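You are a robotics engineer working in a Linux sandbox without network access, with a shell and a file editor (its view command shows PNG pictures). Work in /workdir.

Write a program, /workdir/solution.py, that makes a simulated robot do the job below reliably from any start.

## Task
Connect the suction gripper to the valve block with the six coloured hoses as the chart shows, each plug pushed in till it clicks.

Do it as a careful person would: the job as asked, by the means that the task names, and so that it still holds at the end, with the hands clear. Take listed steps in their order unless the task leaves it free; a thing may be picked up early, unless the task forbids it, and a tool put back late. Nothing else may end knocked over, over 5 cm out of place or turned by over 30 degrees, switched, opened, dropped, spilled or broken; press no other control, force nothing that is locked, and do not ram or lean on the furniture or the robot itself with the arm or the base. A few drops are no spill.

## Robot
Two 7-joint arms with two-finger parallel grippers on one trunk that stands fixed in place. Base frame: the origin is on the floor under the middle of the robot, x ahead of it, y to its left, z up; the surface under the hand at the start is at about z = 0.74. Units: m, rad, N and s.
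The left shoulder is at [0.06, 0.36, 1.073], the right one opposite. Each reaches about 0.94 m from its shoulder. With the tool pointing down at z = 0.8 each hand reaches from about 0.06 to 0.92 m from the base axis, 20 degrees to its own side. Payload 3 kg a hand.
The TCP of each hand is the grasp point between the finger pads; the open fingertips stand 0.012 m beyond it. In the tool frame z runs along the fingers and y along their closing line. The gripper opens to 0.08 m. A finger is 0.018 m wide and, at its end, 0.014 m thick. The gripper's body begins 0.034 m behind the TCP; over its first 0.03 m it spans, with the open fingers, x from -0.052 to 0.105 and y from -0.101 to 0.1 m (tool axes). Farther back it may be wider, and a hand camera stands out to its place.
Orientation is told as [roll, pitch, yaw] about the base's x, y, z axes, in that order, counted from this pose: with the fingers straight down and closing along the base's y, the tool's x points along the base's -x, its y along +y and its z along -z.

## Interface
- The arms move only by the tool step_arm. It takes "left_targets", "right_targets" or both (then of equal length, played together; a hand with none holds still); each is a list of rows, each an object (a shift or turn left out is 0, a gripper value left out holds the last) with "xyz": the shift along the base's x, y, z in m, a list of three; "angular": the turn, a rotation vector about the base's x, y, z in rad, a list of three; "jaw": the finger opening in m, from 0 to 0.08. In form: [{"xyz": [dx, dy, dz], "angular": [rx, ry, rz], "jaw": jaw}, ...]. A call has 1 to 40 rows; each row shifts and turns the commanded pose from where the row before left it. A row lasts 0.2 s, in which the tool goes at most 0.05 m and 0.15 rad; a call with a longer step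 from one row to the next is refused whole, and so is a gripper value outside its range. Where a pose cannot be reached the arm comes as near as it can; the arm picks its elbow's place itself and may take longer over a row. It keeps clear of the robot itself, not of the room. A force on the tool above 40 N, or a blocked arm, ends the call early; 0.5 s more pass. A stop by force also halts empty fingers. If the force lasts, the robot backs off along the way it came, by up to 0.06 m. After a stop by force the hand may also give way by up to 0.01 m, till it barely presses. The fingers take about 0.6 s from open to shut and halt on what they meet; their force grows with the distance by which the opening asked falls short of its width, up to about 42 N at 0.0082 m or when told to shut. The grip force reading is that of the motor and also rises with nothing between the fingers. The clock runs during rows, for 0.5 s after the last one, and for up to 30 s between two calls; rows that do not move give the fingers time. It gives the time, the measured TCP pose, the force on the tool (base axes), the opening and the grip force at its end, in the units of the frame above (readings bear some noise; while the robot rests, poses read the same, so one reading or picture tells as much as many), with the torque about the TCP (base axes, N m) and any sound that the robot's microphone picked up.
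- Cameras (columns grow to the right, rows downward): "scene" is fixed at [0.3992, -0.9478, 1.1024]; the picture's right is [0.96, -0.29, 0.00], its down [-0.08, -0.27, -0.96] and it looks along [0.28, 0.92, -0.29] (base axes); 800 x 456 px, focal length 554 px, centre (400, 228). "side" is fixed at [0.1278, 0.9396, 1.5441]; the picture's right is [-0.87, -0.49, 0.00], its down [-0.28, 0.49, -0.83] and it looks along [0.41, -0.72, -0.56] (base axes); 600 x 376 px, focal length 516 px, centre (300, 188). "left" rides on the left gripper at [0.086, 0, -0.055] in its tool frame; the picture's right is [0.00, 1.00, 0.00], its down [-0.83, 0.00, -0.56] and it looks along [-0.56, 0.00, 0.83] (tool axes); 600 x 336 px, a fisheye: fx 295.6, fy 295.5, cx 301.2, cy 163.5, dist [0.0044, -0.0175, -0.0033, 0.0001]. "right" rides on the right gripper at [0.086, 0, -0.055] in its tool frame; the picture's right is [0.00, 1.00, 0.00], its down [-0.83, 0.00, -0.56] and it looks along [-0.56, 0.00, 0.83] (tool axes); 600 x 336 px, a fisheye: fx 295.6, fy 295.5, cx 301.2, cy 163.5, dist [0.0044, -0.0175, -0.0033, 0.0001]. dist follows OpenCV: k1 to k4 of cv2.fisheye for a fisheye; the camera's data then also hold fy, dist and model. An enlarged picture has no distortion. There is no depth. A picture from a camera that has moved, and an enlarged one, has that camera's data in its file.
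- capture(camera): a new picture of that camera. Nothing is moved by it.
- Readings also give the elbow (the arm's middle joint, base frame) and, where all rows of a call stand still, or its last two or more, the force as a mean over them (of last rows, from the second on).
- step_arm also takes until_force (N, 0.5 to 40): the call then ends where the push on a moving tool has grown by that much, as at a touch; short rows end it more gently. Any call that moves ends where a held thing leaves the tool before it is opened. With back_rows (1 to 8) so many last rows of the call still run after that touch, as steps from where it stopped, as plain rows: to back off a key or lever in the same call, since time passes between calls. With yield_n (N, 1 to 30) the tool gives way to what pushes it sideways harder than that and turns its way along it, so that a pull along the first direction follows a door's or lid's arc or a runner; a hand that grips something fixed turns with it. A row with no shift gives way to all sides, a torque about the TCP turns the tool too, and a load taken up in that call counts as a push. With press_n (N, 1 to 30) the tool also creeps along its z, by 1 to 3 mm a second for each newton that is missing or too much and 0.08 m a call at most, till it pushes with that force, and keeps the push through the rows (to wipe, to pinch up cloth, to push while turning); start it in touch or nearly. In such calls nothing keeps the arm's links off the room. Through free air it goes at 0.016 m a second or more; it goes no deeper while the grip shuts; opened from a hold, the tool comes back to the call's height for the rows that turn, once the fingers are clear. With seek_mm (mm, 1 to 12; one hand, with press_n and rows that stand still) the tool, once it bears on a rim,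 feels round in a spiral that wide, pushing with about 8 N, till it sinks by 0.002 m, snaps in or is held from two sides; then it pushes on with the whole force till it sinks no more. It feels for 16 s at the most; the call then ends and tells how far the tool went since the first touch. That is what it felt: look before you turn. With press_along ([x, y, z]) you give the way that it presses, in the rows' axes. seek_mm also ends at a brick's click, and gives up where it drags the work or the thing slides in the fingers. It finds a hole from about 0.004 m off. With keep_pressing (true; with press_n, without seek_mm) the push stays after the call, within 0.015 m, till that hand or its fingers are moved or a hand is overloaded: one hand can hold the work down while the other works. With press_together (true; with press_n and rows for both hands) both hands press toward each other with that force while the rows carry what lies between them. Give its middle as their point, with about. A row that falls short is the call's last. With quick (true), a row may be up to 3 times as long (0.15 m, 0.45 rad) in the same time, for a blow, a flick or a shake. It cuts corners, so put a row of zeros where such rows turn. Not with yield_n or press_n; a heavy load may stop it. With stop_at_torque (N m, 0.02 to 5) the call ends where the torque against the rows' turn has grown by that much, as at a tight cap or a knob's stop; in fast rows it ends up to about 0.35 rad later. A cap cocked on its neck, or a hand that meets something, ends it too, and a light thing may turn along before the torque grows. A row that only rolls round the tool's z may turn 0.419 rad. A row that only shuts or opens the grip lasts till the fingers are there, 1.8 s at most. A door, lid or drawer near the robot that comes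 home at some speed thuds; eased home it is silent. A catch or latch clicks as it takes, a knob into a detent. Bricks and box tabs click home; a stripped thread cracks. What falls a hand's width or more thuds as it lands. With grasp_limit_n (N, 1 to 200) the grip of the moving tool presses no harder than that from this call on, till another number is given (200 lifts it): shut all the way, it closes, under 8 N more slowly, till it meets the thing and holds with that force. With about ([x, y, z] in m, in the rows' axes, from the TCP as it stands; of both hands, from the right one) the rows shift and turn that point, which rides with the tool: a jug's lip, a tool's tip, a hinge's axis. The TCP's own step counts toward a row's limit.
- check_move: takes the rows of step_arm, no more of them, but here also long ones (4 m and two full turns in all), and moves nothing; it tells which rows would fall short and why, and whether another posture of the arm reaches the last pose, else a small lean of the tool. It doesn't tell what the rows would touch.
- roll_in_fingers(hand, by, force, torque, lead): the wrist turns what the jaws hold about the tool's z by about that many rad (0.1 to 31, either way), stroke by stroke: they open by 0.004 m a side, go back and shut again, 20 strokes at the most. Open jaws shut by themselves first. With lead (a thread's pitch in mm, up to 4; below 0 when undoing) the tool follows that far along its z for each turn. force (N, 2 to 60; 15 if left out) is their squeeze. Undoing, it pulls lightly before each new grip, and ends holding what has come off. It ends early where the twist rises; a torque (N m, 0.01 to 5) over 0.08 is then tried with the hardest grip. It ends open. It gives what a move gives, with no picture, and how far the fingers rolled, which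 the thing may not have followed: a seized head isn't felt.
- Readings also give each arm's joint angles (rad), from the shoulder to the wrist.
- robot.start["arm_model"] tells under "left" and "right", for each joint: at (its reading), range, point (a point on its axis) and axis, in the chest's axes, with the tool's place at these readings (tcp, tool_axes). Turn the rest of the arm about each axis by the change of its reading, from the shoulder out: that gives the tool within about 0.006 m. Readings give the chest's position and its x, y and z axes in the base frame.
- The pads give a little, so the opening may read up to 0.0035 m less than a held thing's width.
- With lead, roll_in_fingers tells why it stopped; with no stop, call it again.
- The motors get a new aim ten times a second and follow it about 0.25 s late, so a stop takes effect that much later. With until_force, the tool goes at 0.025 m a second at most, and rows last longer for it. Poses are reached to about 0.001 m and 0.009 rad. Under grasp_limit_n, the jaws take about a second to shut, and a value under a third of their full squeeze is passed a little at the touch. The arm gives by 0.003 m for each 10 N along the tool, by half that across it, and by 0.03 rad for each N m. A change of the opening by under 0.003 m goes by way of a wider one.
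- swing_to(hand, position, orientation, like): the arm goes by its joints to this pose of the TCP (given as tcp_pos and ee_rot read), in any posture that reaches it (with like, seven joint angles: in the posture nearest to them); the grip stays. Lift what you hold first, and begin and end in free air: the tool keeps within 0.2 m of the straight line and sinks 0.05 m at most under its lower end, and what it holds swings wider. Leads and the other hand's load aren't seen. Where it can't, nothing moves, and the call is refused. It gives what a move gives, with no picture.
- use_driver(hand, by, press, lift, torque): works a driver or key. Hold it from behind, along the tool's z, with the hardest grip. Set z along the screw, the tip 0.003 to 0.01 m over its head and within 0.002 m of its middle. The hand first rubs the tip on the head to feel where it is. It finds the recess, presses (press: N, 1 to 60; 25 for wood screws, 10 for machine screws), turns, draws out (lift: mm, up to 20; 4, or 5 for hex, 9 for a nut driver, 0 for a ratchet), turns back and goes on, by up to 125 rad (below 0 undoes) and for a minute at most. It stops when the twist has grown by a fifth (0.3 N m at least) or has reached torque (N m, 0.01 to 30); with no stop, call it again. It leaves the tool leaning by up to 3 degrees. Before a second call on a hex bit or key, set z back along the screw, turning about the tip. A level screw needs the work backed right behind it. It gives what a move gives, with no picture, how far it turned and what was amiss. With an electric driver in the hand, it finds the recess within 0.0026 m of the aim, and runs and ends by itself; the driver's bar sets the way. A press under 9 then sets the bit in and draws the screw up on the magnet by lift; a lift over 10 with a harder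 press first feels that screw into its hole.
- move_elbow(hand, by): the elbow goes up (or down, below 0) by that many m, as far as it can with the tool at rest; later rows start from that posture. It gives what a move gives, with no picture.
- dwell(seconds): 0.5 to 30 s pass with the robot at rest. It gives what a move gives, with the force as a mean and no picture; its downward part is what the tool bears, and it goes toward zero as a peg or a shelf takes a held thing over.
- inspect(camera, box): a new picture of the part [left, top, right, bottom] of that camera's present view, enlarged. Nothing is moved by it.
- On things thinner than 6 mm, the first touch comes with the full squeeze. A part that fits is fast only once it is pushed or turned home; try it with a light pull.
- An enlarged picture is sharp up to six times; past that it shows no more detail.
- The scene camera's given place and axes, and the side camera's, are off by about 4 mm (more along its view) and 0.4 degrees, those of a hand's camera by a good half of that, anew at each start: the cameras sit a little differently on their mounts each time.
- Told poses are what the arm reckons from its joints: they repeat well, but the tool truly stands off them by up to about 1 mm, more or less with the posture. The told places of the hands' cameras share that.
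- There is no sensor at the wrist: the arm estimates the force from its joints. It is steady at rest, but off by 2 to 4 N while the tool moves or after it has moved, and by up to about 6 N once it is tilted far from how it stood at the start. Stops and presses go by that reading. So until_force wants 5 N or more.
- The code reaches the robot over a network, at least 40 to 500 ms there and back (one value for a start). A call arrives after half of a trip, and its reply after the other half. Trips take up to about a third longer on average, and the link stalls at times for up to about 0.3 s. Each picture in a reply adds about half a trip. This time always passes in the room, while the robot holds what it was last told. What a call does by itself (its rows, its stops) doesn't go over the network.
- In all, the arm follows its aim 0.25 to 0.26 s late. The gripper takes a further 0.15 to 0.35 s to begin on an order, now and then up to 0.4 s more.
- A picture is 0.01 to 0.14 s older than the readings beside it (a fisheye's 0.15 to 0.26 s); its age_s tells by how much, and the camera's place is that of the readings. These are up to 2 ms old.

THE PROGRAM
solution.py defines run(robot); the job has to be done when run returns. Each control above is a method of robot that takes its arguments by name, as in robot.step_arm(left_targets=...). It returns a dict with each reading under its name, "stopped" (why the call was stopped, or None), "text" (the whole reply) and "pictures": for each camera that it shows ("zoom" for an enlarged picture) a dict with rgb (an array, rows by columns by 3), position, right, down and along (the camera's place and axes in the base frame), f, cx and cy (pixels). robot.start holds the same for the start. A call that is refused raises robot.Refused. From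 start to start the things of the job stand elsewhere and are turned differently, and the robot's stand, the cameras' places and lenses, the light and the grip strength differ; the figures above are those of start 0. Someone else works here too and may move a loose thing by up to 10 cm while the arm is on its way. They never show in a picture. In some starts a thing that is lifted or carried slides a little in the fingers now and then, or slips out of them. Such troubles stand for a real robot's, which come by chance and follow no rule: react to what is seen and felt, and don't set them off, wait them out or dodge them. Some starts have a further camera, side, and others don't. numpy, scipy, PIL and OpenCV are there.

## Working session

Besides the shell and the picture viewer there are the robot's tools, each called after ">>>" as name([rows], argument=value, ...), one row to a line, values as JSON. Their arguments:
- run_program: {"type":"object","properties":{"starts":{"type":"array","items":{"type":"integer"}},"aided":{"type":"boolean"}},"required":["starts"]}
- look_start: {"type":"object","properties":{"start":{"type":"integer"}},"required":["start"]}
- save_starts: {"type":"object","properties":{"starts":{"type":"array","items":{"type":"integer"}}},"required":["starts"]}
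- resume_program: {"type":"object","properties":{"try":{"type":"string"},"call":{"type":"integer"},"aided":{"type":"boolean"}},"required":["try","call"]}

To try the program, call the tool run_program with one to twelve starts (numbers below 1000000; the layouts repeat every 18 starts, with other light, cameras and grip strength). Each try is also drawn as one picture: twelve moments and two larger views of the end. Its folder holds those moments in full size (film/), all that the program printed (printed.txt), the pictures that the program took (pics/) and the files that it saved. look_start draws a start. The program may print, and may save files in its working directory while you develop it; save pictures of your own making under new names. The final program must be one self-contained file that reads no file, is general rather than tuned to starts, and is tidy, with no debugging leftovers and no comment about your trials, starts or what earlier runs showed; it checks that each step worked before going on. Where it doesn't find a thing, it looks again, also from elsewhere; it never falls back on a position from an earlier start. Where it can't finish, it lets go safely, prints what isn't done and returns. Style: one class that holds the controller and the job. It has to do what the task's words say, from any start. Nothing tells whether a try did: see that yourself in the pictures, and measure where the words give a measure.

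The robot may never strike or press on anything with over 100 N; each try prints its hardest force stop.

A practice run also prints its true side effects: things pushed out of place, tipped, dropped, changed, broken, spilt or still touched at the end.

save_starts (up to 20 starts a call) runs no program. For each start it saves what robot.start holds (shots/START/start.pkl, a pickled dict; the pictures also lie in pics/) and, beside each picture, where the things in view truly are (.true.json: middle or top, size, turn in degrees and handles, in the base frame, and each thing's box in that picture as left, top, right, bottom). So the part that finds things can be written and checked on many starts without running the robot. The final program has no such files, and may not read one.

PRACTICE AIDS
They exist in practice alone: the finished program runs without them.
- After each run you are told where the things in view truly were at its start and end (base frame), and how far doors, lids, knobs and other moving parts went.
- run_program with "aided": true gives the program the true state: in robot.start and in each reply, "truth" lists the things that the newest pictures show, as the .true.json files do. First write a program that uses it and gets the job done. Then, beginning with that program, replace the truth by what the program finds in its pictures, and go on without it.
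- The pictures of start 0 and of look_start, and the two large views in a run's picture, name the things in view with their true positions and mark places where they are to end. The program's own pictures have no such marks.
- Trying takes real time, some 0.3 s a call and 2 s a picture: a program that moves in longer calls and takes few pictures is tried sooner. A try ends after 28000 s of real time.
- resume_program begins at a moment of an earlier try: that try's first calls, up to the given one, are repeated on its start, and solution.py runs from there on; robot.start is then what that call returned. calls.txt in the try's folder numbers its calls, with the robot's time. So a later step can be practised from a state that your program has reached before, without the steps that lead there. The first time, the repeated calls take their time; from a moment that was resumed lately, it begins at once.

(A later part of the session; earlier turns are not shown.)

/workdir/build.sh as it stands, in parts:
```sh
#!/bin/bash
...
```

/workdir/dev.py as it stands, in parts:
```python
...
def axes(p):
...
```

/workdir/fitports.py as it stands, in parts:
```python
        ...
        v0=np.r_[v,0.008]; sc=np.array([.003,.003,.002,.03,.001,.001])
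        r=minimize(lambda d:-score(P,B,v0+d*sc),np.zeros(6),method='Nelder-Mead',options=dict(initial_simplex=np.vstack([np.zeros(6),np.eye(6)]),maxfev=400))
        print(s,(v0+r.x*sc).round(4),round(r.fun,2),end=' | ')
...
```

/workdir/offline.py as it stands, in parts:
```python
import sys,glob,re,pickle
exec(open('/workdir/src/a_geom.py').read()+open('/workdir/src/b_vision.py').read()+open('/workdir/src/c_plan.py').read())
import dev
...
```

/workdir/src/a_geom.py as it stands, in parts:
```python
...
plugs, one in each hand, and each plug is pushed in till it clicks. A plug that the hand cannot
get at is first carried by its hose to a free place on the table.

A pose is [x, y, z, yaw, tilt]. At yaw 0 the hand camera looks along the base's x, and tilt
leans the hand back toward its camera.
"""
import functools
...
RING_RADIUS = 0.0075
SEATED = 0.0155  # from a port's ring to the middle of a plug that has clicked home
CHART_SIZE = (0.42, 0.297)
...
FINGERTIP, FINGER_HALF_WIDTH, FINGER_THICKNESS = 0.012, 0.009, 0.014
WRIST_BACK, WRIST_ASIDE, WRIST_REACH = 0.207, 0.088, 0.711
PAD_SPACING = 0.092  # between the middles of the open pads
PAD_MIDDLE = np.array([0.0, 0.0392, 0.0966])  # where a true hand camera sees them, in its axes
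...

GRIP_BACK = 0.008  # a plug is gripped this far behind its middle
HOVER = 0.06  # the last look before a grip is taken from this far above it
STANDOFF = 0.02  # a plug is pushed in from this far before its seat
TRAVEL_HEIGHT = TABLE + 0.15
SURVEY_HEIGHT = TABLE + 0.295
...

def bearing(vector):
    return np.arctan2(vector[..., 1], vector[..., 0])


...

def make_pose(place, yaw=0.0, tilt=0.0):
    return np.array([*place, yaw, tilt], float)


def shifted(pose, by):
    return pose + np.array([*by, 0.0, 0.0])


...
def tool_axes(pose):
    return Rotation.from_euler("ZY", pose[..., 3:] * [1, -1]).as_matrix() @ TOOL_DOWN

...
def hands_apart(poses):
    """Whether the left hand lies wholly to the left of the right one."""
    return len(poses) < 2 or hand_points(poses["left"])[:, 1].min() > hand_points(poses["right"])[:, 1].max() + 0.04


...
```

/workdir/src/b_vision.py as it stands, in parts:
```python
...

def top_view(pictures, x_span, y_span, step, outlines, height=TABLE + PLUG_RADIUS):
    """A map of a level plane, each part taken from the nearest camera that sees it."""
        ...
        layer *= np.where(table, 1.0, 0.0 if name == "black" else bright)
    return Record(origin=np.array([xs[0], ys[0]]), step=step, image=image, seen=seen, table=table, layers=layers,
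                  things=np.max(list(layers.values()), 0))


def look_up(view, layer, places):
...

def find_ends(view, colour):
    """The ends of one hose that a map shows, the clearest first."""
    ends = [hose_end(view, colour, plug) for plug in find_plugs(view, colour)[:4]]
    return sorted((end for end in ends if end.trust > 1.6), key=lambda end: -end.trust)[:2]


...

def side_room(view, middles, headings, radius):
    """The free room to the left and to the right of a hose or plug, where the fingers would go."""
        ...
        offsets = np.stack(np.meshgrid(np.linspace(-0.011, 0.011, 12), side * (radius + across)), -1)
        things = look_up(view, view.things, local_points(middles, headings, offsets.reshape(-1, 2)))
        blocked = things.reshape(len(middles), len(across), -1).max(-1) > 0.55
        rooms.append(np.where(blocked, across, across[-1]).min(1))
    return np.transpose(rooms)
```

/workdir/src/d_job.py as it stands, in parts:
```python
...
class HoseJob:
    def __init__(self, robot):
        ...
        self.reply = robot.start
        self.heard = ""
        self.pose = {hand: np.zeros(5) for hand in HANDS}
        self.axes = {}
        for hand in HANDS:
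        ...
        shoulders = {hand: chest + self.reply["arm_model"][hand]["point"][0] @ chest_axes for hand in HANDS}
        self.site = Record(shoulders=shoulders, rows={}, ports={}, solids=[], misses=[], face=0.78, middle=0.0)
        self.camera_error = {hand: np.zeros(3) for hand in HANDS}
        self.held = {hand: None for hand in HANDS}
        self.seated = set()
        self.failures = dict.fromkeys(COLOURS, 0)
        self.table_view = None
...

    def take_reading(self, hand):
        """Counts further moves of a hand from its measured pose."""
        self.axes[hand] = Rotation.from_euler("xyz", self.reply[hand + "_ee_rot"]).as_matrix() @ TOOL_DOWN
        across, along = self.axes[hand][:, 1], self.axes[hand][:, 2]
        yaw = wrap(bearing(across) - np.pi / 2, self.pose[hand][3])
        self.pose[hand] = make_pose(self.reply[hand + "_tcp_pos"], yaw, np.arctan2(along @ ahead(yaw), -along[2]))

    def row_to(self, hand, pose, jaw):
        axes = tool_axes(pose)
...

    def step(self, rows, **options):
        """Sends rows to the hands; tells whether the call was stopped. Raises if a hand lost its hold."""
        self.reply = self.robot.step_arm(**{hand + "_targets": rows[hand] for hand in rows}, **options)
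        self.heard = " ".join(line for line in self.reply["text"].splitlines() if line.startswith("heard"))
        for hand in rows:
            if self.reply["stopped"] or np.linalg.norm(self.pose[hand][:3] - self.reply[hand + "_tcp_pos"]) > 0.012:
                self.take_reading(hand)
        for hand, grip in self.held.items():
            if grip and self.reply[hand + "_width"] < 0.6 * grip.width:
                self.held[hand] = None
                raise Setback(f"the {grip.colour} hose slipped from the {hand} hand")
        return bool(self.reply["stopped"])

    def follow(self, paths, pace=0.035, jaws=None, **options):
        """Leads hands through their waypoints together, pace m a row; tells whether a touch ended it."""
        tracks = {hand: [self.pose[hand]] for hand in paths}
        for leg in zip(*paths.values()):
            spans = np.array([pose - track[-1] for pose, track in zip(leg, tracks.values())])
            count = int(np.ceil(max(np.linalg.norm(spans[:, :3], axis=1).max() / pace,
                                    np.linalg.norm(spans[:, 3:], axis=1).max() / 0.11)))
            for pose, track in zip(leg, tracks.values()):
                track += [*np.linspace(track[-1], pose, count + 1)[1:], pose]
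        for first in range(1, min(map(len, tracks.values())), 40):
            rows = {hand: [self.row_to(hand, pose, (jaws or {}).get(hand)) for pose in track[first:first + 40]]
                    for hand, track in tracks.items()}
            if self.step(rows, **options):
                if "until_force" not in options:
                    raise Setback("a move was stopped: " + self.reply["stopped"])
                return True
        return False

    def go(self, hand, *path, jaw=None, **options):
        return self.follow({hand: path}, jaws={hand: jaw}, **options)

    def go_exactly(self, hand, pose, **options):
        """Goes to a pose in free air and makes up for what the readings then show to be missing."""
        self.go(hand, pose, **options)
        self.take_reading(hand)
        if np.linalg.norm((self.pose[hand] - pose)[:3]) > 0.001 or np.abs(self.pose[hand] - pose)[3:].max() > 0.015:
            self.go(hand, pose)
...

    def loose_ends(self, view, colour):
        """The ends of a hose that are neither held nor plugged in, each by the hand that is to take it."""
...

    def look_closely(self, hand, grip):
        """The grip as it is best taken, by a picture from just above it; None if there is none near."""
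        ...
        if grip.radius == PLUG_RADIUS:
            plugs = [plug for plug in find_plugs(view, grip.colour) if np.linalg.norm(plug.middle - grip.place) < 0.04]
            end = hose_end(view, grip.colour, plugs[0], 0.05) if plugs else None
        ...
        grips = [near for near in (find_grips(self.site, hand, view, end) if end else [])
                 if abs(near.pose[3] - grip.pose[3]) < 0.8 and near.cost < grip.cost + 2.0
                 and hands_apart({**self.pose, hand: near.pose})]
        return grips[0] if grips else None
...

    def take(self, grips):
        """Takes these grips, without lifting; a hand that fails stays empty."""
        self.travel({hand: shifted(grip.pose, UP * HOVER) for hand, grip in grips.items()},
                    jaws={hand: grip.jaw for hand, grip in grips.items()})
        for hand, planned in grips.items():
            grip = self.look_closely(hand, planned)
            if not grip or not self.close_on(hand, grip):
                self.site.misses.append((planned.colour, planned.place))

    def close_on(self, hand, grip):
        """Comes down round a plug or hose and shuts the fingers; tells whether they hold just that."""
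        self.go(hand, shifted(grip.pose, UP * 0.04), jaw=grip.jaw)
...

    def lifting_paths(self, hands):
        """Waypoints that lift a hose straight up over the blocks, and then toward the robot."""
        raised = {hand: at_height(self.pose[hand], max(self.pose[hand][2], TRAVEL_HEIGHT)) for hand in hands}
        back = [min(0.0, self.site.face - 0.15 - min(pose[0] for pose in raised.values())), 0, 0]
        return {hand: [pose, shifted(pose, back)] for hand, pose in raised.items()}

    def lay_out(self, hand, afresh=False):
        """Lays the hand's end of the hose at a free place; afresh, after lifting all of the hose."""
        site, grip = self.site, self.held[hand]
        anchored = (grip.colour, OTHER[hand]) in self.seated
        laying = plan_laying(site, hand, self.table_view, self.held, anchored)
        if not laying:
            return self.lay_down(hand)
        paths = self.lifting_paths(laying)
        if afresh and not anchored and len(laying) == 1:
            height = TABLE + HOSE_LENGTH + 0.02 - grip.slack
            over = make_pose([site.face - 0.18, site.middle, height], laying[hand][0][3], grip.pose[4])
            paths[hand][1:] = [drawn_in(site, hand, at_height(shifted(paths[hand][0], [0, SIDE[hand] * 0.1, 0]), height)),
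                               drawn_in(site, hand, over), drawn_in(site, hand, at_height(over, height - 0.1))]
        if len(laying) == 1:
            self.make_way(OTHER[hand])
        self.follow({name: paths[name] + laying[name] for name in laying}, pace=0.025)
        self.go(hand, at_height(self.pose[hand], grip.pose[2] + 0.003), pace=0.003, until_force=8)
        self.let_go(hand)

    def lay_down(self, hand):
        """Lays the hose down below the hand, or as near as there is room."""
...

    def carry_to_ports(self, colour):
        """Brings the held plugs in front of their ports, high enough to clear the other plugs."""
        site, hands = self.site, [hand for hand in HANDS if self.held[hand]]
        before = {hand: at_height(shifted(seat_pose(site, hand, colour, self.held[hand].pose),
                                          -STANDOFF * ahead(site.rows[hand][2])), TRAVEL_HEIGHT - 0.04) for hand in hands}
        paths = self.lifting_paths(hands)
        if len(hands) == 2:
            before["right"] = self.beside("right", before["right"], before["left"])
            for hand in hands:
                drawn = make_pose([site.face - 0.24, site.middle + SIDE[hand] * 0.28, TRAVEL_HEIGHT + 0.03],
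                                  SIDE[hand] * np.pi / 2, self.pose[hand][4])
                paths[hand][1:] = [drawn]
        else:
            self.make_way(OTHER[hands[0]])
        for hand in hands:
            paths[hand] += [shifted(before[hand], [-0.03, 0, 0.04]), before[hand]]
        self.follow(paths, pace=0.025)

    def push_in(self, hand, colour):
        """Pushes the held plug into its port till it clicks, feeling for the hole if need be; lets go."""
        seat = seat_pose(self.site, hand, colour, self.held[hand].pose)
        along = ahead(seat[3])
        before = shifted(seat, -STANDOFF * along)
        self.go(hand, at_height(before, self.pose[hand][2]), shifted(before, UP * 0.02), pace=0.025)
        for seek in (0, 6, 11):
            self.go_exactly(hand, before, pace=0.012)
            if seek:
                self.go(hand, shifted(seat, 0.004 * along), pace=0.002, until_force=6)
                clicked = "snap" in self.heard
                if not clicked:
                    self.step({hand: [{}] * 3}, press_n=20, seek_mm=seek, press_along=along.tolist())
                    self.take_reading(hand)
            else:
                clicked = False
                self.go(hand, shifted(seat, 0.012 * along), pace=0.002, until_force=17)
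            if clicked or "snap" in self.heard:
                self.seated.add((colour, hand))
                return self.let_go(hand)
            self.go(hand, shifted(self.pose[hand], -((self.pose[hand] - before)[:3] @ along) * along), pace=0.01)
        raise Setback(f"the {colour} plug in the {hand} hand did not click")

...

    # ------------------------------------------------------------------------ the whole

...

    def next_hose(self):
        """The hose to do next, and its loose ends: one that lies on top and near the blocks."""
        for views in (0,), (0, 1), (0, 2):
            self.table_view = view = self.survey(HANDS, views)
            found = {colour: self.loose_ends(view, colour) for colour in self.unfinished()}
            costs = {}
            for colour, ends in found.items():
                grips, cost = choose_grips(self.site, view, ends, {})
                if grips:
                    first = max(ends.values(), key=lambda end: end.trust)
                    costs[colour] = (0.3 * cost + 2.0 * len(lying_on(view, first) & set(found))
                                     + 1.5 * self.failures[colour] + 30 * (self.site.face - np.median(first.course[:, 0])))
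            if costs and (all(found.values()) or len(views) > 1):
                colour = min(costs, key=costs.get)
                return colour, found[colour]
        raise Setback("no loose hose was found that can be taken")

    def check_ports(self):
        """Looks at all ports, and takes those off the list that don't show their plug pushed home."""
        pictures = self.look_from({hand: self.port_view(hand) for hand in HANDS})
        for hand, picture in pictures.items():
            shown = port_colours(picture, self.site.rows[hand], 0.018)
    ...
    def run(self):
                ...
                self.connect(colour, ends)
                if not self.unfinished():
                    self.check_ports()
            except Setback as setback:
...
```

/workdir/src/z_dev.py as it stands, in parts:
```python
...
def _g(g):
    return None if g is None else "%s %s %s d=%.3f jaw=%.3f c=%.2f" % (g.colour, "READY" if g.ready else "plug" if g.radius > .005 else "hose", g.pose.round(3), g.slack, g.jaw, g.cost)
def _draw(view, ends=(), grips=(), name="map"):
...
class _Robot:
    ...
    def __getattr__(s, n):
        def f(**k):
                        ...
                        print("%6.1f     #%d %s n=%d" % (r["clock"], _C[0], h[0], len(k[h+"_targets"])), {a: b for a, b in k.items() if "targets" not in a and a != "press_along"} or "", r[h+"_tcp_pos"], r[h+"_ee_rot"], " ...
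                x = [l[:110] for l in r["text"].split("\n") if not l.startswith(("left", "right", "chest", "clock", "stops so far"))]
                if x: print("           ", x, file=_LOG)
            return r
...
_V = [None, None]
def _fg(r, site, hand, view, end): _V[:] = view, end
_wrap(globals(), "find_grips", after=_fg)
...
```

```bash
cd /workdir && cp -r src src_008 && python - <<'E'
import re
def sub(f,a,b,n=1):
    s=open(f).read(); assert s.count(a)>=1,(f,a); open(f,'w').write(s.replace(a,b) if n==0 else s.replace(a,b,n))
f='src/a_geom.py'
sub(f,'''get at is first carried by its hose to a free place on the table.

A pose is [x, y, z, yaw, tilt]. At yaw 0 the hand camera looks along the base's x, and tilt
leans the hand back toward its camera.
''','''get at is first drawn or carried by its hose to a free place on the table.

A pose is [x, y, z, yaw, tilt, lean]. At yaw 0 the hand camera looks along the base's x; tilt
tips the hand back toward its camera, and lean tips it toward one of its fingers.
''')
sub(f,'SEATED = 0.0155 ','SEATED = 0.011 ')
sub(f,'WRIST_BACK, WRIST_ASIDE, WRIST_REACH = 0.207, 0.088, 0.711\n','WRIST_BACK, WRIST_ASIDE, WRIST_REACH, WRIST_SPACING = 0.207, 0.088, 0.708, 0.27\n')
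sub(f,'''GRIP_BACK = 0.008  # a plug is gripped this far behind its middle
''','''GRIP_BACK = 0.009  # a plug is gripped this far behind its middle
DEEP, SHALLOW = 0.0008, 0.0045  # the fingertips' height in a plug's grip; a shallow one passes over hoses
DRAWN_SPAN = 0.595  # on the table, from a plug that is drawn by its hose to the hand that draws it
''')
sub(f,'''STANDOFF = 0.02  # a plug is pushed in from this far before its seat
''','''STANDOFF = 0.021  # a plug is pushed in from this far before its seat
DRAWING_HEIGHT = TABLE + 0.095
''')
sub(f,'''def make_pose(place, yaw=0.0, tilt=0.0):
    return np.array([*place, yaw, tilt], float)''','''def make_pose(place, yaw=0.0, tilt=0.0, lean=0.0):
    return np.array([*place, yaw, tilt, lean], float)''')
sub(f,'np.array([*by, 0.0, 0.0])','np.array([*by, 0.0, 0.0, 0.0])')
sub(f,'Rotation.from_euler("ZY", pose[..., 3:] * [1, -1])','Rotation.from_euler("ZYX", pose[3:] * [1, -1, 1])')
sub(f,'''    """Whether the left hand lies wholly to the left of the right one."""
    return len(poses) < 2 or hand_points(poses["left"])[:, 1].min() > hand_points(poses["right"])[:, 1].max() + 0.04
''','''    """Whether the left hand lies wholly to the left of the right one, with room for the forearms."""
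    if len(poses) < 2:
        return True
    left, right = (hand_points(poses[hand])[:, 1] for hand in HANDS)
    wrists = [carried(poses[hand], -WRIST_BACK * UP)[1] for hand in HANDS]
    return left.min() > right.max() + 0.04 and wrists[0] - wrists[1] > WRIST_SPACING
''')
sub(f,'''def bearing(vector):''','''def distance(one, other):
    """The distance between two places or poses, as seen from above."""
    return np.linalg.norm(one[:2] - other[:2])


def bearing(vector):''')
f='src/b_vision.py'
sub(f,'''    return Record(origin=np.array([xs[0], ys[0]]), step=step, image=image, seen=seen, table=table, layers=layers,
                  things=np.max(list(layers.values()), 0))
''','''    return Record(origin=np.array([xs[0], ys[0]]), step=step, image=image, seen=seen, table=table, layers=layers,
                  inland=ndimage.distance_transform_edt(table) * step, things=np.max(list(layers.values()), 0),
                  bulky=bulky_things(layers, step))
''')
sub(f,'''def top_view(''','''def bulky_things(layers, step):
    """The plugs in a map, each with the raised bit of hose behind it."""
    brass = layers["brass"] * (1 - layers["yellow"]) * (1 - layers["orange"])
    bulky = np.zeros_like(brass)
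    for colour in COLOURS:
        bodies = (blur(layers[colour], 0.004 / step) > 0.68).astype(np.uint8)
        near = cv2.distanceTransform(1 - bodies, cv2.DIST_L2, 3) * step < 0.026
        bulky = np.maximum(bulky, near * np.maximum(layers[colour], brass))
    return bulky


def top_view(''')
sub(f,'''def find_ends(view, colour):
    """The ends of one hose that a map shows, the clearest first."""
    ends = [hose_end(view, colour, plug) for plug in find_plugs(view, colour)[:4]]
    return sorted((end for end in ends if end.trust > 1.6), key=lambda end: -end.trust)[:2]
''','''def find_ends(view, colour, taken=()):
    """The ends of one hose that a map shows, the clearest first, but for those at the taken places."""
    ends = [hose_end(view, colour, plug) for plug in find_plugs(view, colour)[:4]
            if all(distance(plug.middle, place) > 0.06 for place in taken)]
    ends = sorted((end for end in ends if end.trust > 1.6), key=lambda end: -end.trust)
    first = [end for end in ends if end.plug.clarity > 1.1][:1]
    return first + [end for end in ends if first and end is not first[0]
                    and (end.plug.clarity > 1.2 or distance(end.place, first[0].course[-1]) < 0.07)][:1]
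''')
sub(f,'''def side_room(view, middles, headings, radius):''','''def side_room(view, things, middles, headings, radius):''')
sub(f,'''        things = look_up(view, view.things, local_points(middles, headings, offsets.reshape(-1, 2)))
        blocked = things.reshape(len(middles), len(across), -1).max(-1) > 0.55
''','''        found = look_up(view, things, local_points(middles, headings, offsets.reshape(-1, 2)))
        blocked = found.reshape(len(middles), len(across), -1).max(-1) > 0.55
''')
E
cat > src/c_plan.py <<'E'
# ---------------------------------------------------------------------------- grips

def within_reach(site, hand, pose):
    axis = tool_axes(pose)[:, 2]
    arm = pose[:3] - WRIST_BACK * axis - site.shoulders[hand]
    along = arm @ axis
    aside = np.linalg.norm(arm - along * axis) - WRIST_ASIDE
    turn = np.degrees(SIDE[hand] * (pose[3] - bearing(arm)))
    return np.hypot(along, aside) < WRIST_REACH and -195 < turn < 125


def possible(site, hand, pose, jaw=0.03, margin=0.004):
    """Whether a hand reaches a pose and keeps clear of the blocks and the chart there."""
    return within_reach(site, hand, pose) and gap_to(hand_points(pose, jaw), site.solids) > margin


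def drawn_in(site, hand, pose, most=0.3):
    """The pose, brought as much nearer to the robot as is needed for it to be possible."""
    nearer = [shifted(pose, [-back, 0, 0]) for back in np.arange(0, most, 0.01)]
    return next((pose for pose in nearer if possible(site, hand, pose, margin=0.01)), nearer[-1])


def port_of(site, hand, colour):
    return port_places(site.rows[hand])[site.ports[hand][colour]]


def behind_blocks(site, place):
    return place[0] > site.face + 0.05


def grip_pose(spot, yaw, tilt, lean=0.0):
    """The pose that points at a spot on a plug or hose, with the fingertips spot.lift over the table."""
    pose = make_pose([*spot.place, TABLE + spot.radius], yaw, tilt, lean)
    axis, lowest = tool_axes(pose)[:, 2], hand_points(pose, spot.jaw)[:, 2].min()
    return shifted(pose, axis * (TABLE + spot.lift - lowest) / axis[2])


def seat_pose(site, hand, colour, pose):
    """Where a hand stands when the plug that it took from the table at this pose has clicked home."""
    yaw = site.rows[hand][2]
    seat = make_pose(port_of(site, hand, colour) - (SEATED + GRIP_BACK) * ahead(yaw), yaw, pose[4])
    axis = tool_axes(seat)[:, 2]
    return shifted(seat, axis * (pose[2] - TABLE - PLUG_RADIUS) / axis[2])


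def ready_pose(site, hand, colour, spot, margin=0.004):
    """A pose that takes a plug at this spot so that it can be pushed in as it is held, or None."""
    for tilt in (0.1,) if spot.lift == SHALLOW else (0.26, 0.38, 0.15):
        pose = grip_pose(spot, wrap(spot.heading, SIDE[hand] * np.pi / 2), tilt)
        if (possible(site, hand, pose, spot.jaw, margin) and not behind_blocks(site, spot.place)
                and possible(site, hand, seat_pose(site, hand, colour, pose), margin=0)):
            return pose
    return None


def carrying_poses(site, hand, spot):
    """The poses that take a hose or plug at this spot, with the camera on either side."""
    slants = [(0.0, 0.0)] if spot.lift == SHALLOW else [(0.0, 0.0), (0.2, 0.0), (-0.2, 0.0)]
    if spot.lift == DEEP and behind_blocks(site, spot.place):
        slants += [(0.0, lean) for lean in (0.1, -0.1, 0.2, -0.2)]
    for yaw in wrap(spot.heading, SIDE[hand] * np.pi / 2) - SIDE[hand] * np.array([0.0, np.pi]):
        poses = (grip_pose(spot, yaw, *slant) for slant in slants)
        yield from itertools.islice((pose for pose in poses if possible(site, hand, pose, spot.jaw)), 1)


def hose_places(end, most):
    """Places on a hose up to most from its plug, with the heading and the length to the plug's middle."""
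    slacks = end.slack + TRACE_STEP * np.arange(len(end.course))
    usable = (slacks > PLUG_HALF + 0.014) & (slacks < most)
    return end.course[usable], bearing(-np.gradient(end.course, axis=0))[usable], slacks[usable]


def finger_spots(site, view, colour, places, headings, slacks, radius, lift):
    """Those of the places where fingers can come down round a thing of this radius, each with its cost."""
    if not len(places):
        return
    things = view.things
    if lift == SHALLOW:
        things = np.max([view.bulky, *(view.layers[name] for name, _ in site.seated)], 0)
    own = cv2.dilate(view.layers[colour], disc(0.0015 / view.step))
    shown = look_up(view, own, local_points(places, headings, lattice((-0.007, 0.01), (0, 0), step=0.003))).min(1)
    spares = side_room(view, things, places, headings, radius) + 1.5 * view.step - FINGER_THICKNESS
    usable = (shown > 0.45) & (look_up(view, view.inland, places) > 0.008) & (spares.min(1) > 0.003 - 3.3 * view.step)
    for k in np.flatnonzero(usable):
        gaps = np.clip(spares[k] / 2, 0.0022, 0.006)
        place = places[k] + (gaps[0] - gaps[1]) / 2 * unit(headings[k] + np.pi / 2)
        cost = 0.5 * ramp(spares[k], 0.007, 0.002).max() + 2.0 * ramp(spares[k], 0.002, -0.002).max()
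        cost += 0.4 * (lift == SHALLOW) + 1.5 * sum(name == colour and distance(at, place) < 0.02 for name, at in site.misses)
        yield Record(index=k, place=place, heading=headings[k], jaw=2 * radius + gaps.sum(), radius=radius, lift=lift,
                     slack=slacks[k], cost=cost)


def find_grips(site, hand, view, end, most_slack=0.4):
    """The ways in which a hand can take one end of a hose, the best first.

    slack is the length of hose from the fingers to the plug's middle, and heading the way to it.
    With a ready grip the plug can be pushed in; any other only serves to lay the plug elsewhere."""
    spots = list(finger_spots(site, view, end.colour, *hose_places(end, most_slack), HOSE_RADIUS, 0.0))
    for lift in (DEEP, SHALLOW) if end.plug else ():
        place = end.plug.middle - GRIP_BACK * unit(end.plug.heading)
        spots += finger_spots(site, view, end.colour, place[None], [end.plug.heading], [GRIP_BACK], PLUG_RADIUS, lift)
    grips = []
    for spot in spots:
        ready = ready_pose(site, hand, end.colour, spot) if spot.radius == PLUG_RADIUS else None
        for pose in [ready] if ready is not None else carrying_poses(site, hand, spot):
            grip = Record(**vars(spot), colour=end.colour, pose=pose, ready=ready is not None)
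            grip.cost += 0.0 if grip.ready else 1.6 + 4 * spot.slack + np.abs(pose[4:]).sum()
            grips.append(grip)
    return sorted(grips, key=lambda grip: grip.cost)


def choose_grips(site, view, ends, busy):
    """The best grip on these ends beside a busy hand's pose, by hand; both plugs, if both are easy."""
    alone = len(ends) == 2
    offers = [(hand, grip) for hand, end in ends.items() for grip in find_grips(site, hand, view, end, 0.4 if alone else 0.25)]
    grips, poses = {}, dict(busy)
    for hand, grip in sorted(offers, key=lambda offer: offer[1].cost):
        if hand not in poses and (not grips or grip.cost < 1.4) and hands_apart({**poses, hand: grip.pose}):
            grips[hand], poses[hand] = grip, grip.pose
    return grips


# ---------------------------------------------------------------------------- moving a plug by its hose

def plan_drawing(site, hand, view, end, holder):
    """Where the other hand, now at holder, draws the hose so that this hand can take its plug; and the cost."""
    other = OTHER[hand]
    places, headings, slacks = hose_places(end, 0.48)
    line = np.array([np.clip(holder[0], site.face - 0.18, site.face - 0.06), site.middle + SIDE[other] * 0.6])
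    pulls = bearing(line - places)
    headings = pulls + np.pi + wrap(headings - pulls - np.pi) / 2
    costs = np.full(len(places), 3.0)
    for lift in DEEP, SHALLOW:
        for spot in finger_spots(site, view, end.colour, places, headings, slacks, PLUG_RADIUS, lift):
            if spot.cost < costs[spot.index] and ready_pose(site, hand, end.colour, spot, margin=0.008) is not None:
                costs[spot.index] = spot.cost
    costs = np.maximum(costs, ndimage.gaussian_filter1d(costs, 2.5, mode="nearest")) + 0.5 * slacks
    span = max(DRAWN_SPAN, distance(holder, end.place) - GRIP_BACK) if holder[2] > TABLE + 0.05 else DRAWN_SPAN
    for k in np.argsort(costs)[:np.sum(costs < 2.0)]:
        place = places[k] + span * unit(pulls[k])
        pose = make_pose([*place, DRAWING_HEIGHT], wrap(pulls[k], SIDE[other] * np.pi / 2), holder[4])
        if abs(place[1] - site.middle) < 0.635 and possible(site, other, pose):
            return pose, 0.9 + costs[k]
    return None, np.inf


def free_spots(site, hand, view, grip):
    """Places and headings for a plug that is to be taken anew, the roomiest and handiest first."""
    others = np.max([layer for name, layer in view.layers.items() if name not in (grip.colour, "brass")], 0)
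    taken = cv2.morphologyEx((others > 0.55).astype(np.uint8), cv2.MORPH_OPEN, np.ones((2, 2), np.uint8)) > 0
    room = ndimage.distance_transform_edt(~taken & view.seen) * view.step
    places = lattice((site.face - 0.22, site.face + 0.02), (site.middle - 0.62, site.middle + 0.62), step=0.02)
    outward = SIDE[hand] * (places[:, 1] - site.middle)
    need = 0.035 + 0.12 * grip.slack
    spots = []
    for turn in np.radians([90, 65, 115, 35, 0]):
        heading = SIDE[hand] * turn
        along = local_points(places, heading, lattice((-0.04, 0.02), (0, 0), step=0.02))
        inland = look_up(view, view.inland, along).min(1)
        scores = (3 * np.minimum(look_up(view, room, along).min(1) / need, 1) - 0.3 * abs(turn - np.pi / 2)
                  - np.abs(outward - 0.46) - 3 * np.abs(places[:, 0] - site.face + 0.12) - ramp(inland, 0.12, 0.05))
        inside = (inland > need + 0.015) & (outward > 0)
        spots += [(score, place, heading) for score, place in zip(scores[inside], places[inside])]
    return [Record(place=place, heading=heading, jaw=0.03, radius=PLUG_RADIUS, lift=DEEP)
            for _, place, heading in sorted(spots, key=lambda spot: -spot[0])]


def turned_yaw(hand, grip, heading):
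    """The yaw at which a hand holds its end of the hose so that the plug points along heading."""
    return grip.pose[3] + heading - wrap(grip.heading, SIDE[hand] * np.pi / 2)


def laying_path(hand, grip, spot):
    """Waypoints that let a plug down at a spot and lay its hose straight behind it, up to the fingers."""
    back = -ahead(spot.heading) * grip.slack
    foot = np.array([*spot.place, grip.pose[2]])
    arc = [foot + back * np.cos(angle) + UP * (grip.slack * np.sin(angle) + 0.02) for angle in (0.9, 0.6, 0.3, 0.0)]
    top = [*arc[0][:2], max(TRAVEL_HEIGHT, TABLE + min(grip.slack + 0.04, 0.32))]
    return [make_pose(point, turned_yaw(hand, grip, spot.heading), grip.pose[4]) for point in [top, *arc]]


def following_path(site, hand, grip, path, span):
    """Waypoints for a hand that holds the same hose, span along it from the hand that goes by path."""
    yaw = turned_yaw(hand, grip, SIDE[hand] * np.pi / 2)
    x = np.clip(path[-1][0], site.face - 0.18, site.face - 0.12)
    places = [[x, pose[1] + SIDE[hand] * 0.92 * span, max(pose[2], TABLE + 0.08)] for pose in path]
    return [drawn_in(site, hand, make_pose(place, yaw, grip.pose[4]), 0.08) for place in places]


def plan_laying(site, hand, view, held):
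    """The paths by which a hand lays its plug at a free place where it can take it anew, or None."""
    grip, other = held[hand], OTHER[hand]
    rest = HOSE_LENGTH + 2 * PLUG_HALF - grip.slack
    tether = port_of(site, other, grip.colour) if (grip.colour, other) in site.seated else None
    for spot in free_spots(site, hand, view, grip):
        paths = {hand: laying_path(hand, grip, spot)}
        if tether is not None and max(np.linalg.norm(pose[:3] - tether) for pose in paths[hand]) > rest - 0.1:
            continue
        if ready_pose(site, hand, grip.colour, spot, margin=0.012 + 0.08 * grip.slack) is None:
            continue
        if held[other]:
            paths[other] = following_path(site, other, held[other], paths[hand], rest - held[other].slack)
        if (all(possible(site, name, pose) for name, path in paths.items() for pose in path)
                and all(hands_apart(dict(zip(paths, leg))) for leg in zip(*paths.values()))):
            return paths
    return None


def fetching_path(site, hand, yaw, tilt):
    """Waypoints that draw a hose out from behind the blocks, lift all of it, and lower it in front of them."""
    stations = [(0.0, 0.6, 0.26), (0.1, 0.6, 0.5), (0.15, 0.34, 0.62), (0.17, 0.1, 0.6), (0.14, 0.3, 0.32)]
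    places = [[site.face - back, site.middle + SIDE[hand] * out, TABLE + up] for back, out, up in stations]
    return [drawn_in(site, hand, make_pose(place, yaw, tilt), 0.05) for place in places]


E
python - <<'E'
def sub(f,a,b):
    s=open(f).read(); assert s.count(a)==1,(f,a,s.count(a)); open(f,'w').write(s.replace(a,b))
def between(f,a,b,new):
    s=open(f).read(); i=s.index(a); j=s.index(b,i); open(f,'w').write(s[:i]+new+s[j:])
f='/workdir/src/d_job.py'
sub(f,'np.zeros(5)','np.zeros(6)')
sub(f,'solids=[], misses=[], face=0.78, middle=0.0)','solids=[], misses=[], seated=set(),\n                           face=0.78, middle=0.0)')
sub(f,'        self.seated = set()\n','')
between(f,'    def take_reading(','    def row_to(','''    def take_reading(self, hand):
        """Counts further moves of a hand from its measured pose."""
        turn = Rotation.from_euler("xyz", self.reply[hand + "_ee_rot"])
        yaw, pitch, lean = turn.as_euler("ZYX")
        self.axes[hand] = turn.as_matrix() @ TOOL_DOWN
        self.pose[hand] = make_pose(self.reply[hand + "_tcp_pos"], wrap(yaw, self.pose[hand][3]), -pitch, lean)

''')
between(f,'    def step(','    def go(','''    def step(self, rows, **options):
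        """Sends rows to the hands; tells whether they got to the end. Raises if a hand lost its hold."""
        try:
            self.reply = self.robot.step_arm(**{hand + "_targets": rows[hand] for hand in rows}, **options)
        except self.robot.Refused as refusal:
            for hand in rows:
                self.take_reading(hand)
            raise Setback(f"a move was refused ({refusal})") from refusal
        self.heard += " ".join(line for line in self.reply["text"].splitlines() if line.startswith("heard"))
        arrived = not self.reply["stopped"] and all(
            np.linalg.norm(self.pose[hand][:3] - self.reply[hand + "_tcp_pos"]) < 0.02 for hand in rows)
        for hand in () if arrived else rows:
            self.take_reading(hand)
        for hand, grip in self.held.items():
            if grip and self.reply[hand + "_width"] < 0.6 * grip.width:
                self.held[hand] = None
                self.set_jaw(hand, 0.02)
                raise Setback(f"the {grip.colour} hose slipped from the {hand} hand")
        return arrived

    def follow(self, paths, pace=0.035, jaws=None, **options):
        """Leads hands through their waypoints together, pace m a row, or up to a touch if that is asked."""
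        legs = [dict(zip(paths, leg)) for leg in zip(*paths.values())]
        while legs:
            rows, room = {hand: [] for hand in paths}, 40
            while legs:
                spans = np.array([goal - self.pose[hand] for hand, goal in legs[0].items()])
                count = min(39, int(np.ceil(max(np.linalg.norm(spans[:, :3], axis=1).max() / pace,
                                                np.linalg.norm(spans[:, 3:], axis=1).max() / 0.11))))
                room -= count + 1
                if room < 0:
                    break
                for hand, goal in legs.pop(0).items():
                    track = [*np.linspace(self.pose[hand], goal, count + 1)[1:], goal]
                    rows[hand] += [self.row_to(hand, pose, (jaws or {}).get(hand)) for pose in track]
            if not self.step(rows, **options) and "until_force" not in options:
                raise Setback(f"a move ended early ({self.reply['stopped'] or 'it fell short'})")

''')
sub(f,'        return self.follow({hand: path}','        self.follow({hand: path}')
between(f,'    def loose_ends(','    def look_closely(','''    def wanting(self, colour):
        """The hands that have neither taken nor plugged in their end of a hose."""
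        return [hand for hand in HANDS if not self.held[hand] and (colour, hand) not in self.site.seated]

    def loose_ends(self, view, colour):
        """The ends of a hose that are neither held nor plugged in, each by the hand that is to take it."""
        hands = self.wanting(colour)
        if len(hands) == 2:
            ends = find_ends(view, colour)
            if len(ends) == 1:
                ends.append(far_end(colour, ends[0].course))
            return dict(zip(hands, sorted(ends, key=lambda end: -end.place[1])))
        other = OTHER[hands[0]]
        if self.held[other]:
            return dict(zip(hands, find_ends(view, colour, [self.pose[other]])))
        port, yaw = port_of(self.site, other, colour), self.site.rows[other][2]
        return dict(zip(hands, find_ends(view, colour, [port]) or [
            far_end(colour, trace_hose(view, colour, port[:2] - 0.03 * unit(yaw), yaw + np.pi, HOSE_LENGTH))]))

''')
sub(f,'if np.linalg.norm(plug.middle - grip.place) < 0.04]','if distance(plug.middle, grip.place) < 0.04]')
sub(f,'''                 if abs(near.pose[3] - grip.pose[3]) < 0.8 and near.cost < grip.cost + 2.0
                 and hands_apart({**self.pose, hand: near.pose})]''','''                 if abs(near.pose[3] - grip.pose[3]) < 0.8 and near.ready >= grip.ready
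                 and hands_apart({**self.pose, hand: near.pose})]''')
between(f,'    def take(','    def close_on(','''    def take(self, grips):
        """Takes these grips, without lifting; tells whether all hold. A hand that fails stays empty."""
        self.travel({hand: shifted(grip.pose, UP * HOVER) for hand, grip in grips.items()},
                    jaws={hand: grip.jaw for hand, grip in grips.items()})
        for hand, planned in grips.items():
            grip = self.look_closely(hand, planned)
            if not grip or not self.close_on(hand, grip):
                self.site.misses.append((planned.colour, planned.place))
        return all(self.held[hand] for hand in grips)

''')
between(f,'    def lifting_paths(','    def lay_down(','''    def lifting_paths(self, hands):
        """Waypoints that lift a hose straight up, and then clear of the blocks."""
        raised = {hand: at_height(self.pose[hand], max(self.pose[hand][2], TRAVEL_HEIGHT)) for hand in hands}
        back = [min(0.0, self.site.face - 0.08 - min(pose[0] for pose in raised.values())), 0, 0]
        return {hand: [pose, shifted(pose, back)] for hand, pose in raised.items()}

    def draw(self, hand, pose):
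        """Pulls the held hose along its length, so that its other plug trails over the table."""
        self.go(hand, at_height(self.pose[hand], DRAWING_HEIGHT), pose, pace=0.02)

    def lay_out(self, hand):
        """Lays the hand's end of the hose at a free place, and lets go."""
        site, grip = self.site, self.held[hand]
        laying = plan_laying(site, hand, self.table_view, self.held)
        if not laying:
            return self.lay_down(hand)
        paths = self.lifting_paths(laying)
        if len(laying) == 1:
            self.make_way(OTHER[hand])
            if behind_blocks(site, self.pose[hand]) and (grip.colour, OTHER[hand]) not in site.seated:
                paths[hand][1:] = fetching_path(site, hand, *laying[hand][0][3:5])
        self.follow({name: paths[name] + laying[name] for name in laying}, pace=0.025)
        self.go(hand, at_height(self.pose[hand], grip.pose[2] + 0.003), pace=0.003, until_force=8)
        self.let_go(hand)

''')
between(f,'    def carry_to_ports(','    # ------------------------------------------------------------------------ the whole','''    def carry_to_ports(self, colour):
        """Brings the held plugs in front of their ports, high enough to clear the other plugs."""
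        site, hands = self.site, [hand for hand in HANDS if self.held[hand]]
        before = {hand: at_height(shifted(seat_pose(site, hand, colour, self.held[hand].pose),
                                          -STANDOFF * ahead(site.rows[hand][2])), TRAVEL_HEIGHT - 0.04) for hand in hands}
        if len(hands) == 2:
            before["right"] = self.beside("right", before["right"], before["left"])
        else:
            self.make_way(OTHER[hands[0]])
        self.follow({hand: path + [shifted(before[hand], [-0.02, 0, 0.04]), before[hand]]
                     for hand, path in self.lifting_paths(hands).items()}, pace=0.025)

    def push_in(self, hand, colour):
        """Pushes the held plug into its port till it clicks, feeling for the hole if need be; lets go."""
        seat = seat_pose(self.site, hand, colour, self.held[hand].pose)
        along = ahead(seat[3])
        before = shifted(seat, -STANDOFF * along)
        self.go(hand, at_height(before, self.pose[hand][2]), shifted(before, UP * 0.02), pace=0.025)
        clicks = self.heard.count("snap")
        for seek in 6, 11:
            self.go_exactly(hand, before, pace=0.012)
            self.go(hand, shifted(seat, 0.01 * along), pace=0.002, until_force=23)
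            if self.heard.count("snap") == clicks:
                self.step({hand: [{}] * 3}, press_n=22, seek_mm=seek, press_along=along.tolist())
                self.take_reading(hand)
            if self.heard.count("snap") > clicks:
                self.site.seated.add((colour, hand))
                return self.let_go(hand)
            self.go(hand, shifted(self.pose[hand], -((self.pose[hand] - before)[:3] @ along) * along), pace=0.01)
        self.held[hand].ready = False
        raise Setback(f"the {colour} plug in the {hand} hand did not click")

    def plug_in(self, colour):
        """Pushes in the held plugs, the one with the less certain grip first."""
        self.carry_to_ports(colour)
        for hand in sorted((hand for hand in HANDS if self.held[hand]), key=lambda hand: -self.held[hand].cost):
            self.push_in(hand, colour)
            if self.held[OTHER[hand]]:
                self.make_way(hand)

    def connect(self, colour, ends):
        """Gets each loose plug of a hose into a hand, and pushes them in."""
        view, draws, idle = self.table_view, 0, 0
        for _ in range(16):
            busy = {hand: self.pose[hand] for hand in HANDS if self.held[hand]}
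            unready = [hand for hand in busy if not self.held[hand].ready]
            try:
                if unready:
                    view = None
                    self.lay_out(unready[0])
                    continue
                if not self.wanting(colour):
                    return self.plug_in(colour)
                if not view:
                    view = self.survey(self.wanting(colour), views=(0, 2) if idle else (0,))
                    ends = self.loose_ends(view, colour)
                ends = {hand: end for hand, end in ends.items() if hand not in busy}
                grips = choose_grips(self.site, view, ends, busy)
                goal, cost = None, np.inf
                if busy and ends and draws < 3:
                    (hand, end), = ends.items()
                    goal, cost = plan_drawing(self.site, hand, view, end, busy[OTHER[hand]])
                if cost < min((grip.cost for grip in grips.values()), default=np.inf):
                    view, draws = None, draws + 1
                    self.draw(OTHER[hand], goal)
                elif not grips:
                    view, idle = None, idle + 1
                elif not self.take(grips):
                    view = None
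            except Setback as setback:
                print(f"Trying again: {setback}.")
                view = None
            if idle > 1:
                break
        raise Setback(f"the plugs of the {colour} hose could not be got at")

''')
between(f,'    def next_hose(','    def check_ports(','''    def next_hose(self):
        """The hose to do next, and its loose ends: one that lies on top, near the blocks or the table's edge."""
        for views in (0,), (0, 1), (0, 2):
            self.table_view = view = self.survey(HANDS, views)
            found = {colour: self.loose_ends(view, colour) for colour in self.unfinished()}
            costs = {}
            for colour, ends in found.items():
                grips = choose_grips(self.site, view, ends, {})
                if grips:
                    first = max(ends.values(), key=lambda end: end.trust)
                    at_edge = look_up(view, view.inland, first.course).min() < 0.02
                    costs[colour] = (0.3 * sum(grips[hand].cost if hand in grips else 1.5 for hand in ends)
                                     + len(lying_on(view, first) & set(found)) + 2.5 * self.failures[colour]
                                     + 30 * (self.site.face - np.median(first.course[:, 0])) - 4.0 * at_edge)
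            if costs and (all(found.values()) or len(views) > 1):
                colour = min(costs, key=costs.get)
                return colour, found[colour]
        raise Setback("no loose hose was found that can be taken")

''')
s=open(f).read().replace('self.seated','self.site.seated')
s=s.replace('''                if not self.unfinished():
                    self.check_ports()''','''                if not self.unfinished() or "pop" in self.heard:
                    self.check_ports()''').replace('''        pictures = self.look_from({hand: self.port_view(hand) for hand in HANDS})
        for hand, picture in pictures''','''        self.heard = ""
        pictures = self.look_from({hand: self.port_view(hand) for hand in HANDS})
        for hand, picture in pictures''')
open(f,'w').write(s)
f='/workdir/src/z_dev.py'
sub(f,'''x = [l[:110] for l in r["text"].split("\\n") if not l.startswith(("left", "right", "chest", "clock", "stops so far"))]''','''x = [l[:110 if "as much as" in l else 400] for l in r["text"].split("\\n") if not l.startswith(("left_", "right_", "chest", "clock", "stops so far"))]''')
sub(f,'def _fg(r, site, hand, view, end): ','def _fg(r, site, hand, view, end, *a): ')
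sub(f,'r[1], {})[0].values()','r[1], {}).values()')
sub(f,'"READY" if g.ready else','("SHALLOW" if g.lift == SHALLOW else "READY") if g.ready else')
sub(f,'for _n in (','_wrap(globals(), "plan_drawing", after=lambda r, *a: _log("drawing", r[0] if r[0] is None else r[0].round(3), round(float(r[1]), 2)))\nfor _n in ("draw", ')
E
./build.sh dev
cat > tplan.py <<'E'
exec(open('/workdir/offline.py').read())
import time
for run in sys.argv[1:]:
    site=site_of(run)
    for f,view in itertools.islice(surveys(run,site),1):
      for c in COLOURS:
        t=time.time(); ends=find_ends(view,c)
        if len(ends)==1: ends.append(far_end(c,ends[0].course))
        ends=dict(zip(HANDS,sorted(ends,key=lambda e:-e.place[1])))
        g=choose_grips(site,view,ends,{}); t1=time.time(); msg=''
        if len(g)==1:
            (h,x),=g.items()
            if x.ready: p,cost=plan_drawing(site,OTHER[h],view,ends[OTHER[h]],x.pose); msg='draw',p if p is None else p[[0,1,3]],round(float(cost),2),{k[0]:(round(y.slack,2),round(float(y.cost),1)) for k,y in choose_grips(site,view,{OTHER[h]:ends[OTHER[h]]},{h:x.pose}).items()}
            else: p=plan_laying(site,h,view,{k:g.get(k) for k in HANDS}); msg='lay',p and p[h][-1][[0,1,3]]
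        print(run[-1],c[:3],{h[0]:(('S' if x.lift==SHALLOW else 'R') if x.ready else 'd%.2f'%x.slack,round(float(x.cost),1)) for h,x in g.items()},*msg,'%.1f %.1f'%(t1-t,time.time()-t1))
E
python tplan.py runs/008_start{0,3,5,6} | sed 's/np.float64//g'
```

```text
0 red {'l': ('R', 0.0), 'r': ('R', 1.0)} 0.6 0.0
0 ora {'l': ('R', 0.0), 'r': ('S', 0.9)} 0.8 0.0
0 yel {'l': ('d0.28', 2.7)} lay [0.655 0.169 1.571] 0.8 0.0
0 gre {'r': ('R', 0.0), 'l': ('R', 0.3)} 0.5 0.0
0 blu {'l': ('d0.07', 1.9)} lay [0.655 0.365 1.571] 0.7 0.0
0 bla {'l': ('d0.24', 2.6)} lay [0.655 0.211 1.571] 0.7 0.0
3 red {'l': ('R', 0.0), 'r': ('S', 0.6)} 0.7 0.0
3 ora {'r': ('d0.04', 2.1)} lay [ 0.654 -0.467 -1.571] 1.2 0.0
3 yel {'l': ('R', 0.0)} draw [0.714 0.546 1.576] 1.05 {'r': ((0.17), 2.3)} 0.7 0.1
3 gre {'l': ('R', 0.0), 'r': ('R', 0.0)} 0.6 0.0
3 blu {'r': ('R', 0.0)} draw None inf {} 0.9 0.1
3 bla {'l': ('d0.08', 1.9)} lay [0.654 0.328 1.571] 0.9 0.0
5 red {'l': ('R', 0.0), 'r': ('R', 0.0)} 0.7 0.0
5 ora {'l': ('R', 0.0), 'r': ('S', 0.4)} 1.0 0.0
5 yel {'l': ('R', 0.0)} draw [0.654 0.535 1.652] 1.22 {} 0.7 0.1
5 gre {'r': ('R', 0.0)} draw [ 0.608 -0.489 -1.548] 0.99 {'l': ((0.04), 1.8)} 0.6 0.1
5 blu {'r': ('R', 0.0)} draw [ 0.648 -0.458 -1.524] 1.58 {'l': ((0.08), 1.9)} 0.7 0.1
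5 bla {'r': ('d0.25', 3.2)} lay [ 0.653 -0.299 -1.571] 1.2 0.0
6 red {'l': ('R', 0.0), 'r': ('R', 0.0)} 0.9 0.0
6 ora {'l': ('S', 0.4)} draw [0.601 0.383 1.609] 1.05 {'r': ((0.04), 1.8)} 0.6 0.1
6 yel {'l': ('d0.01', 1.6)} lay [ 0.654  0.401 -1.571] 1.3 0.0
6 gre {'r': ('R', 0.0)} draw [ 0.632 -0.61  -1.504] 2.81 {'l': (0.01, 2.0)} 0.6 0.0
6 blu {'l': ('R', 0.0)} draw [0.662 0.519 1.579] 1.06 {} 0.8 0.2
6 bla {'r': ('d0.22', 2.5)} lay [ 0.623 -0.355 -1.134] 0.7 0.1
```

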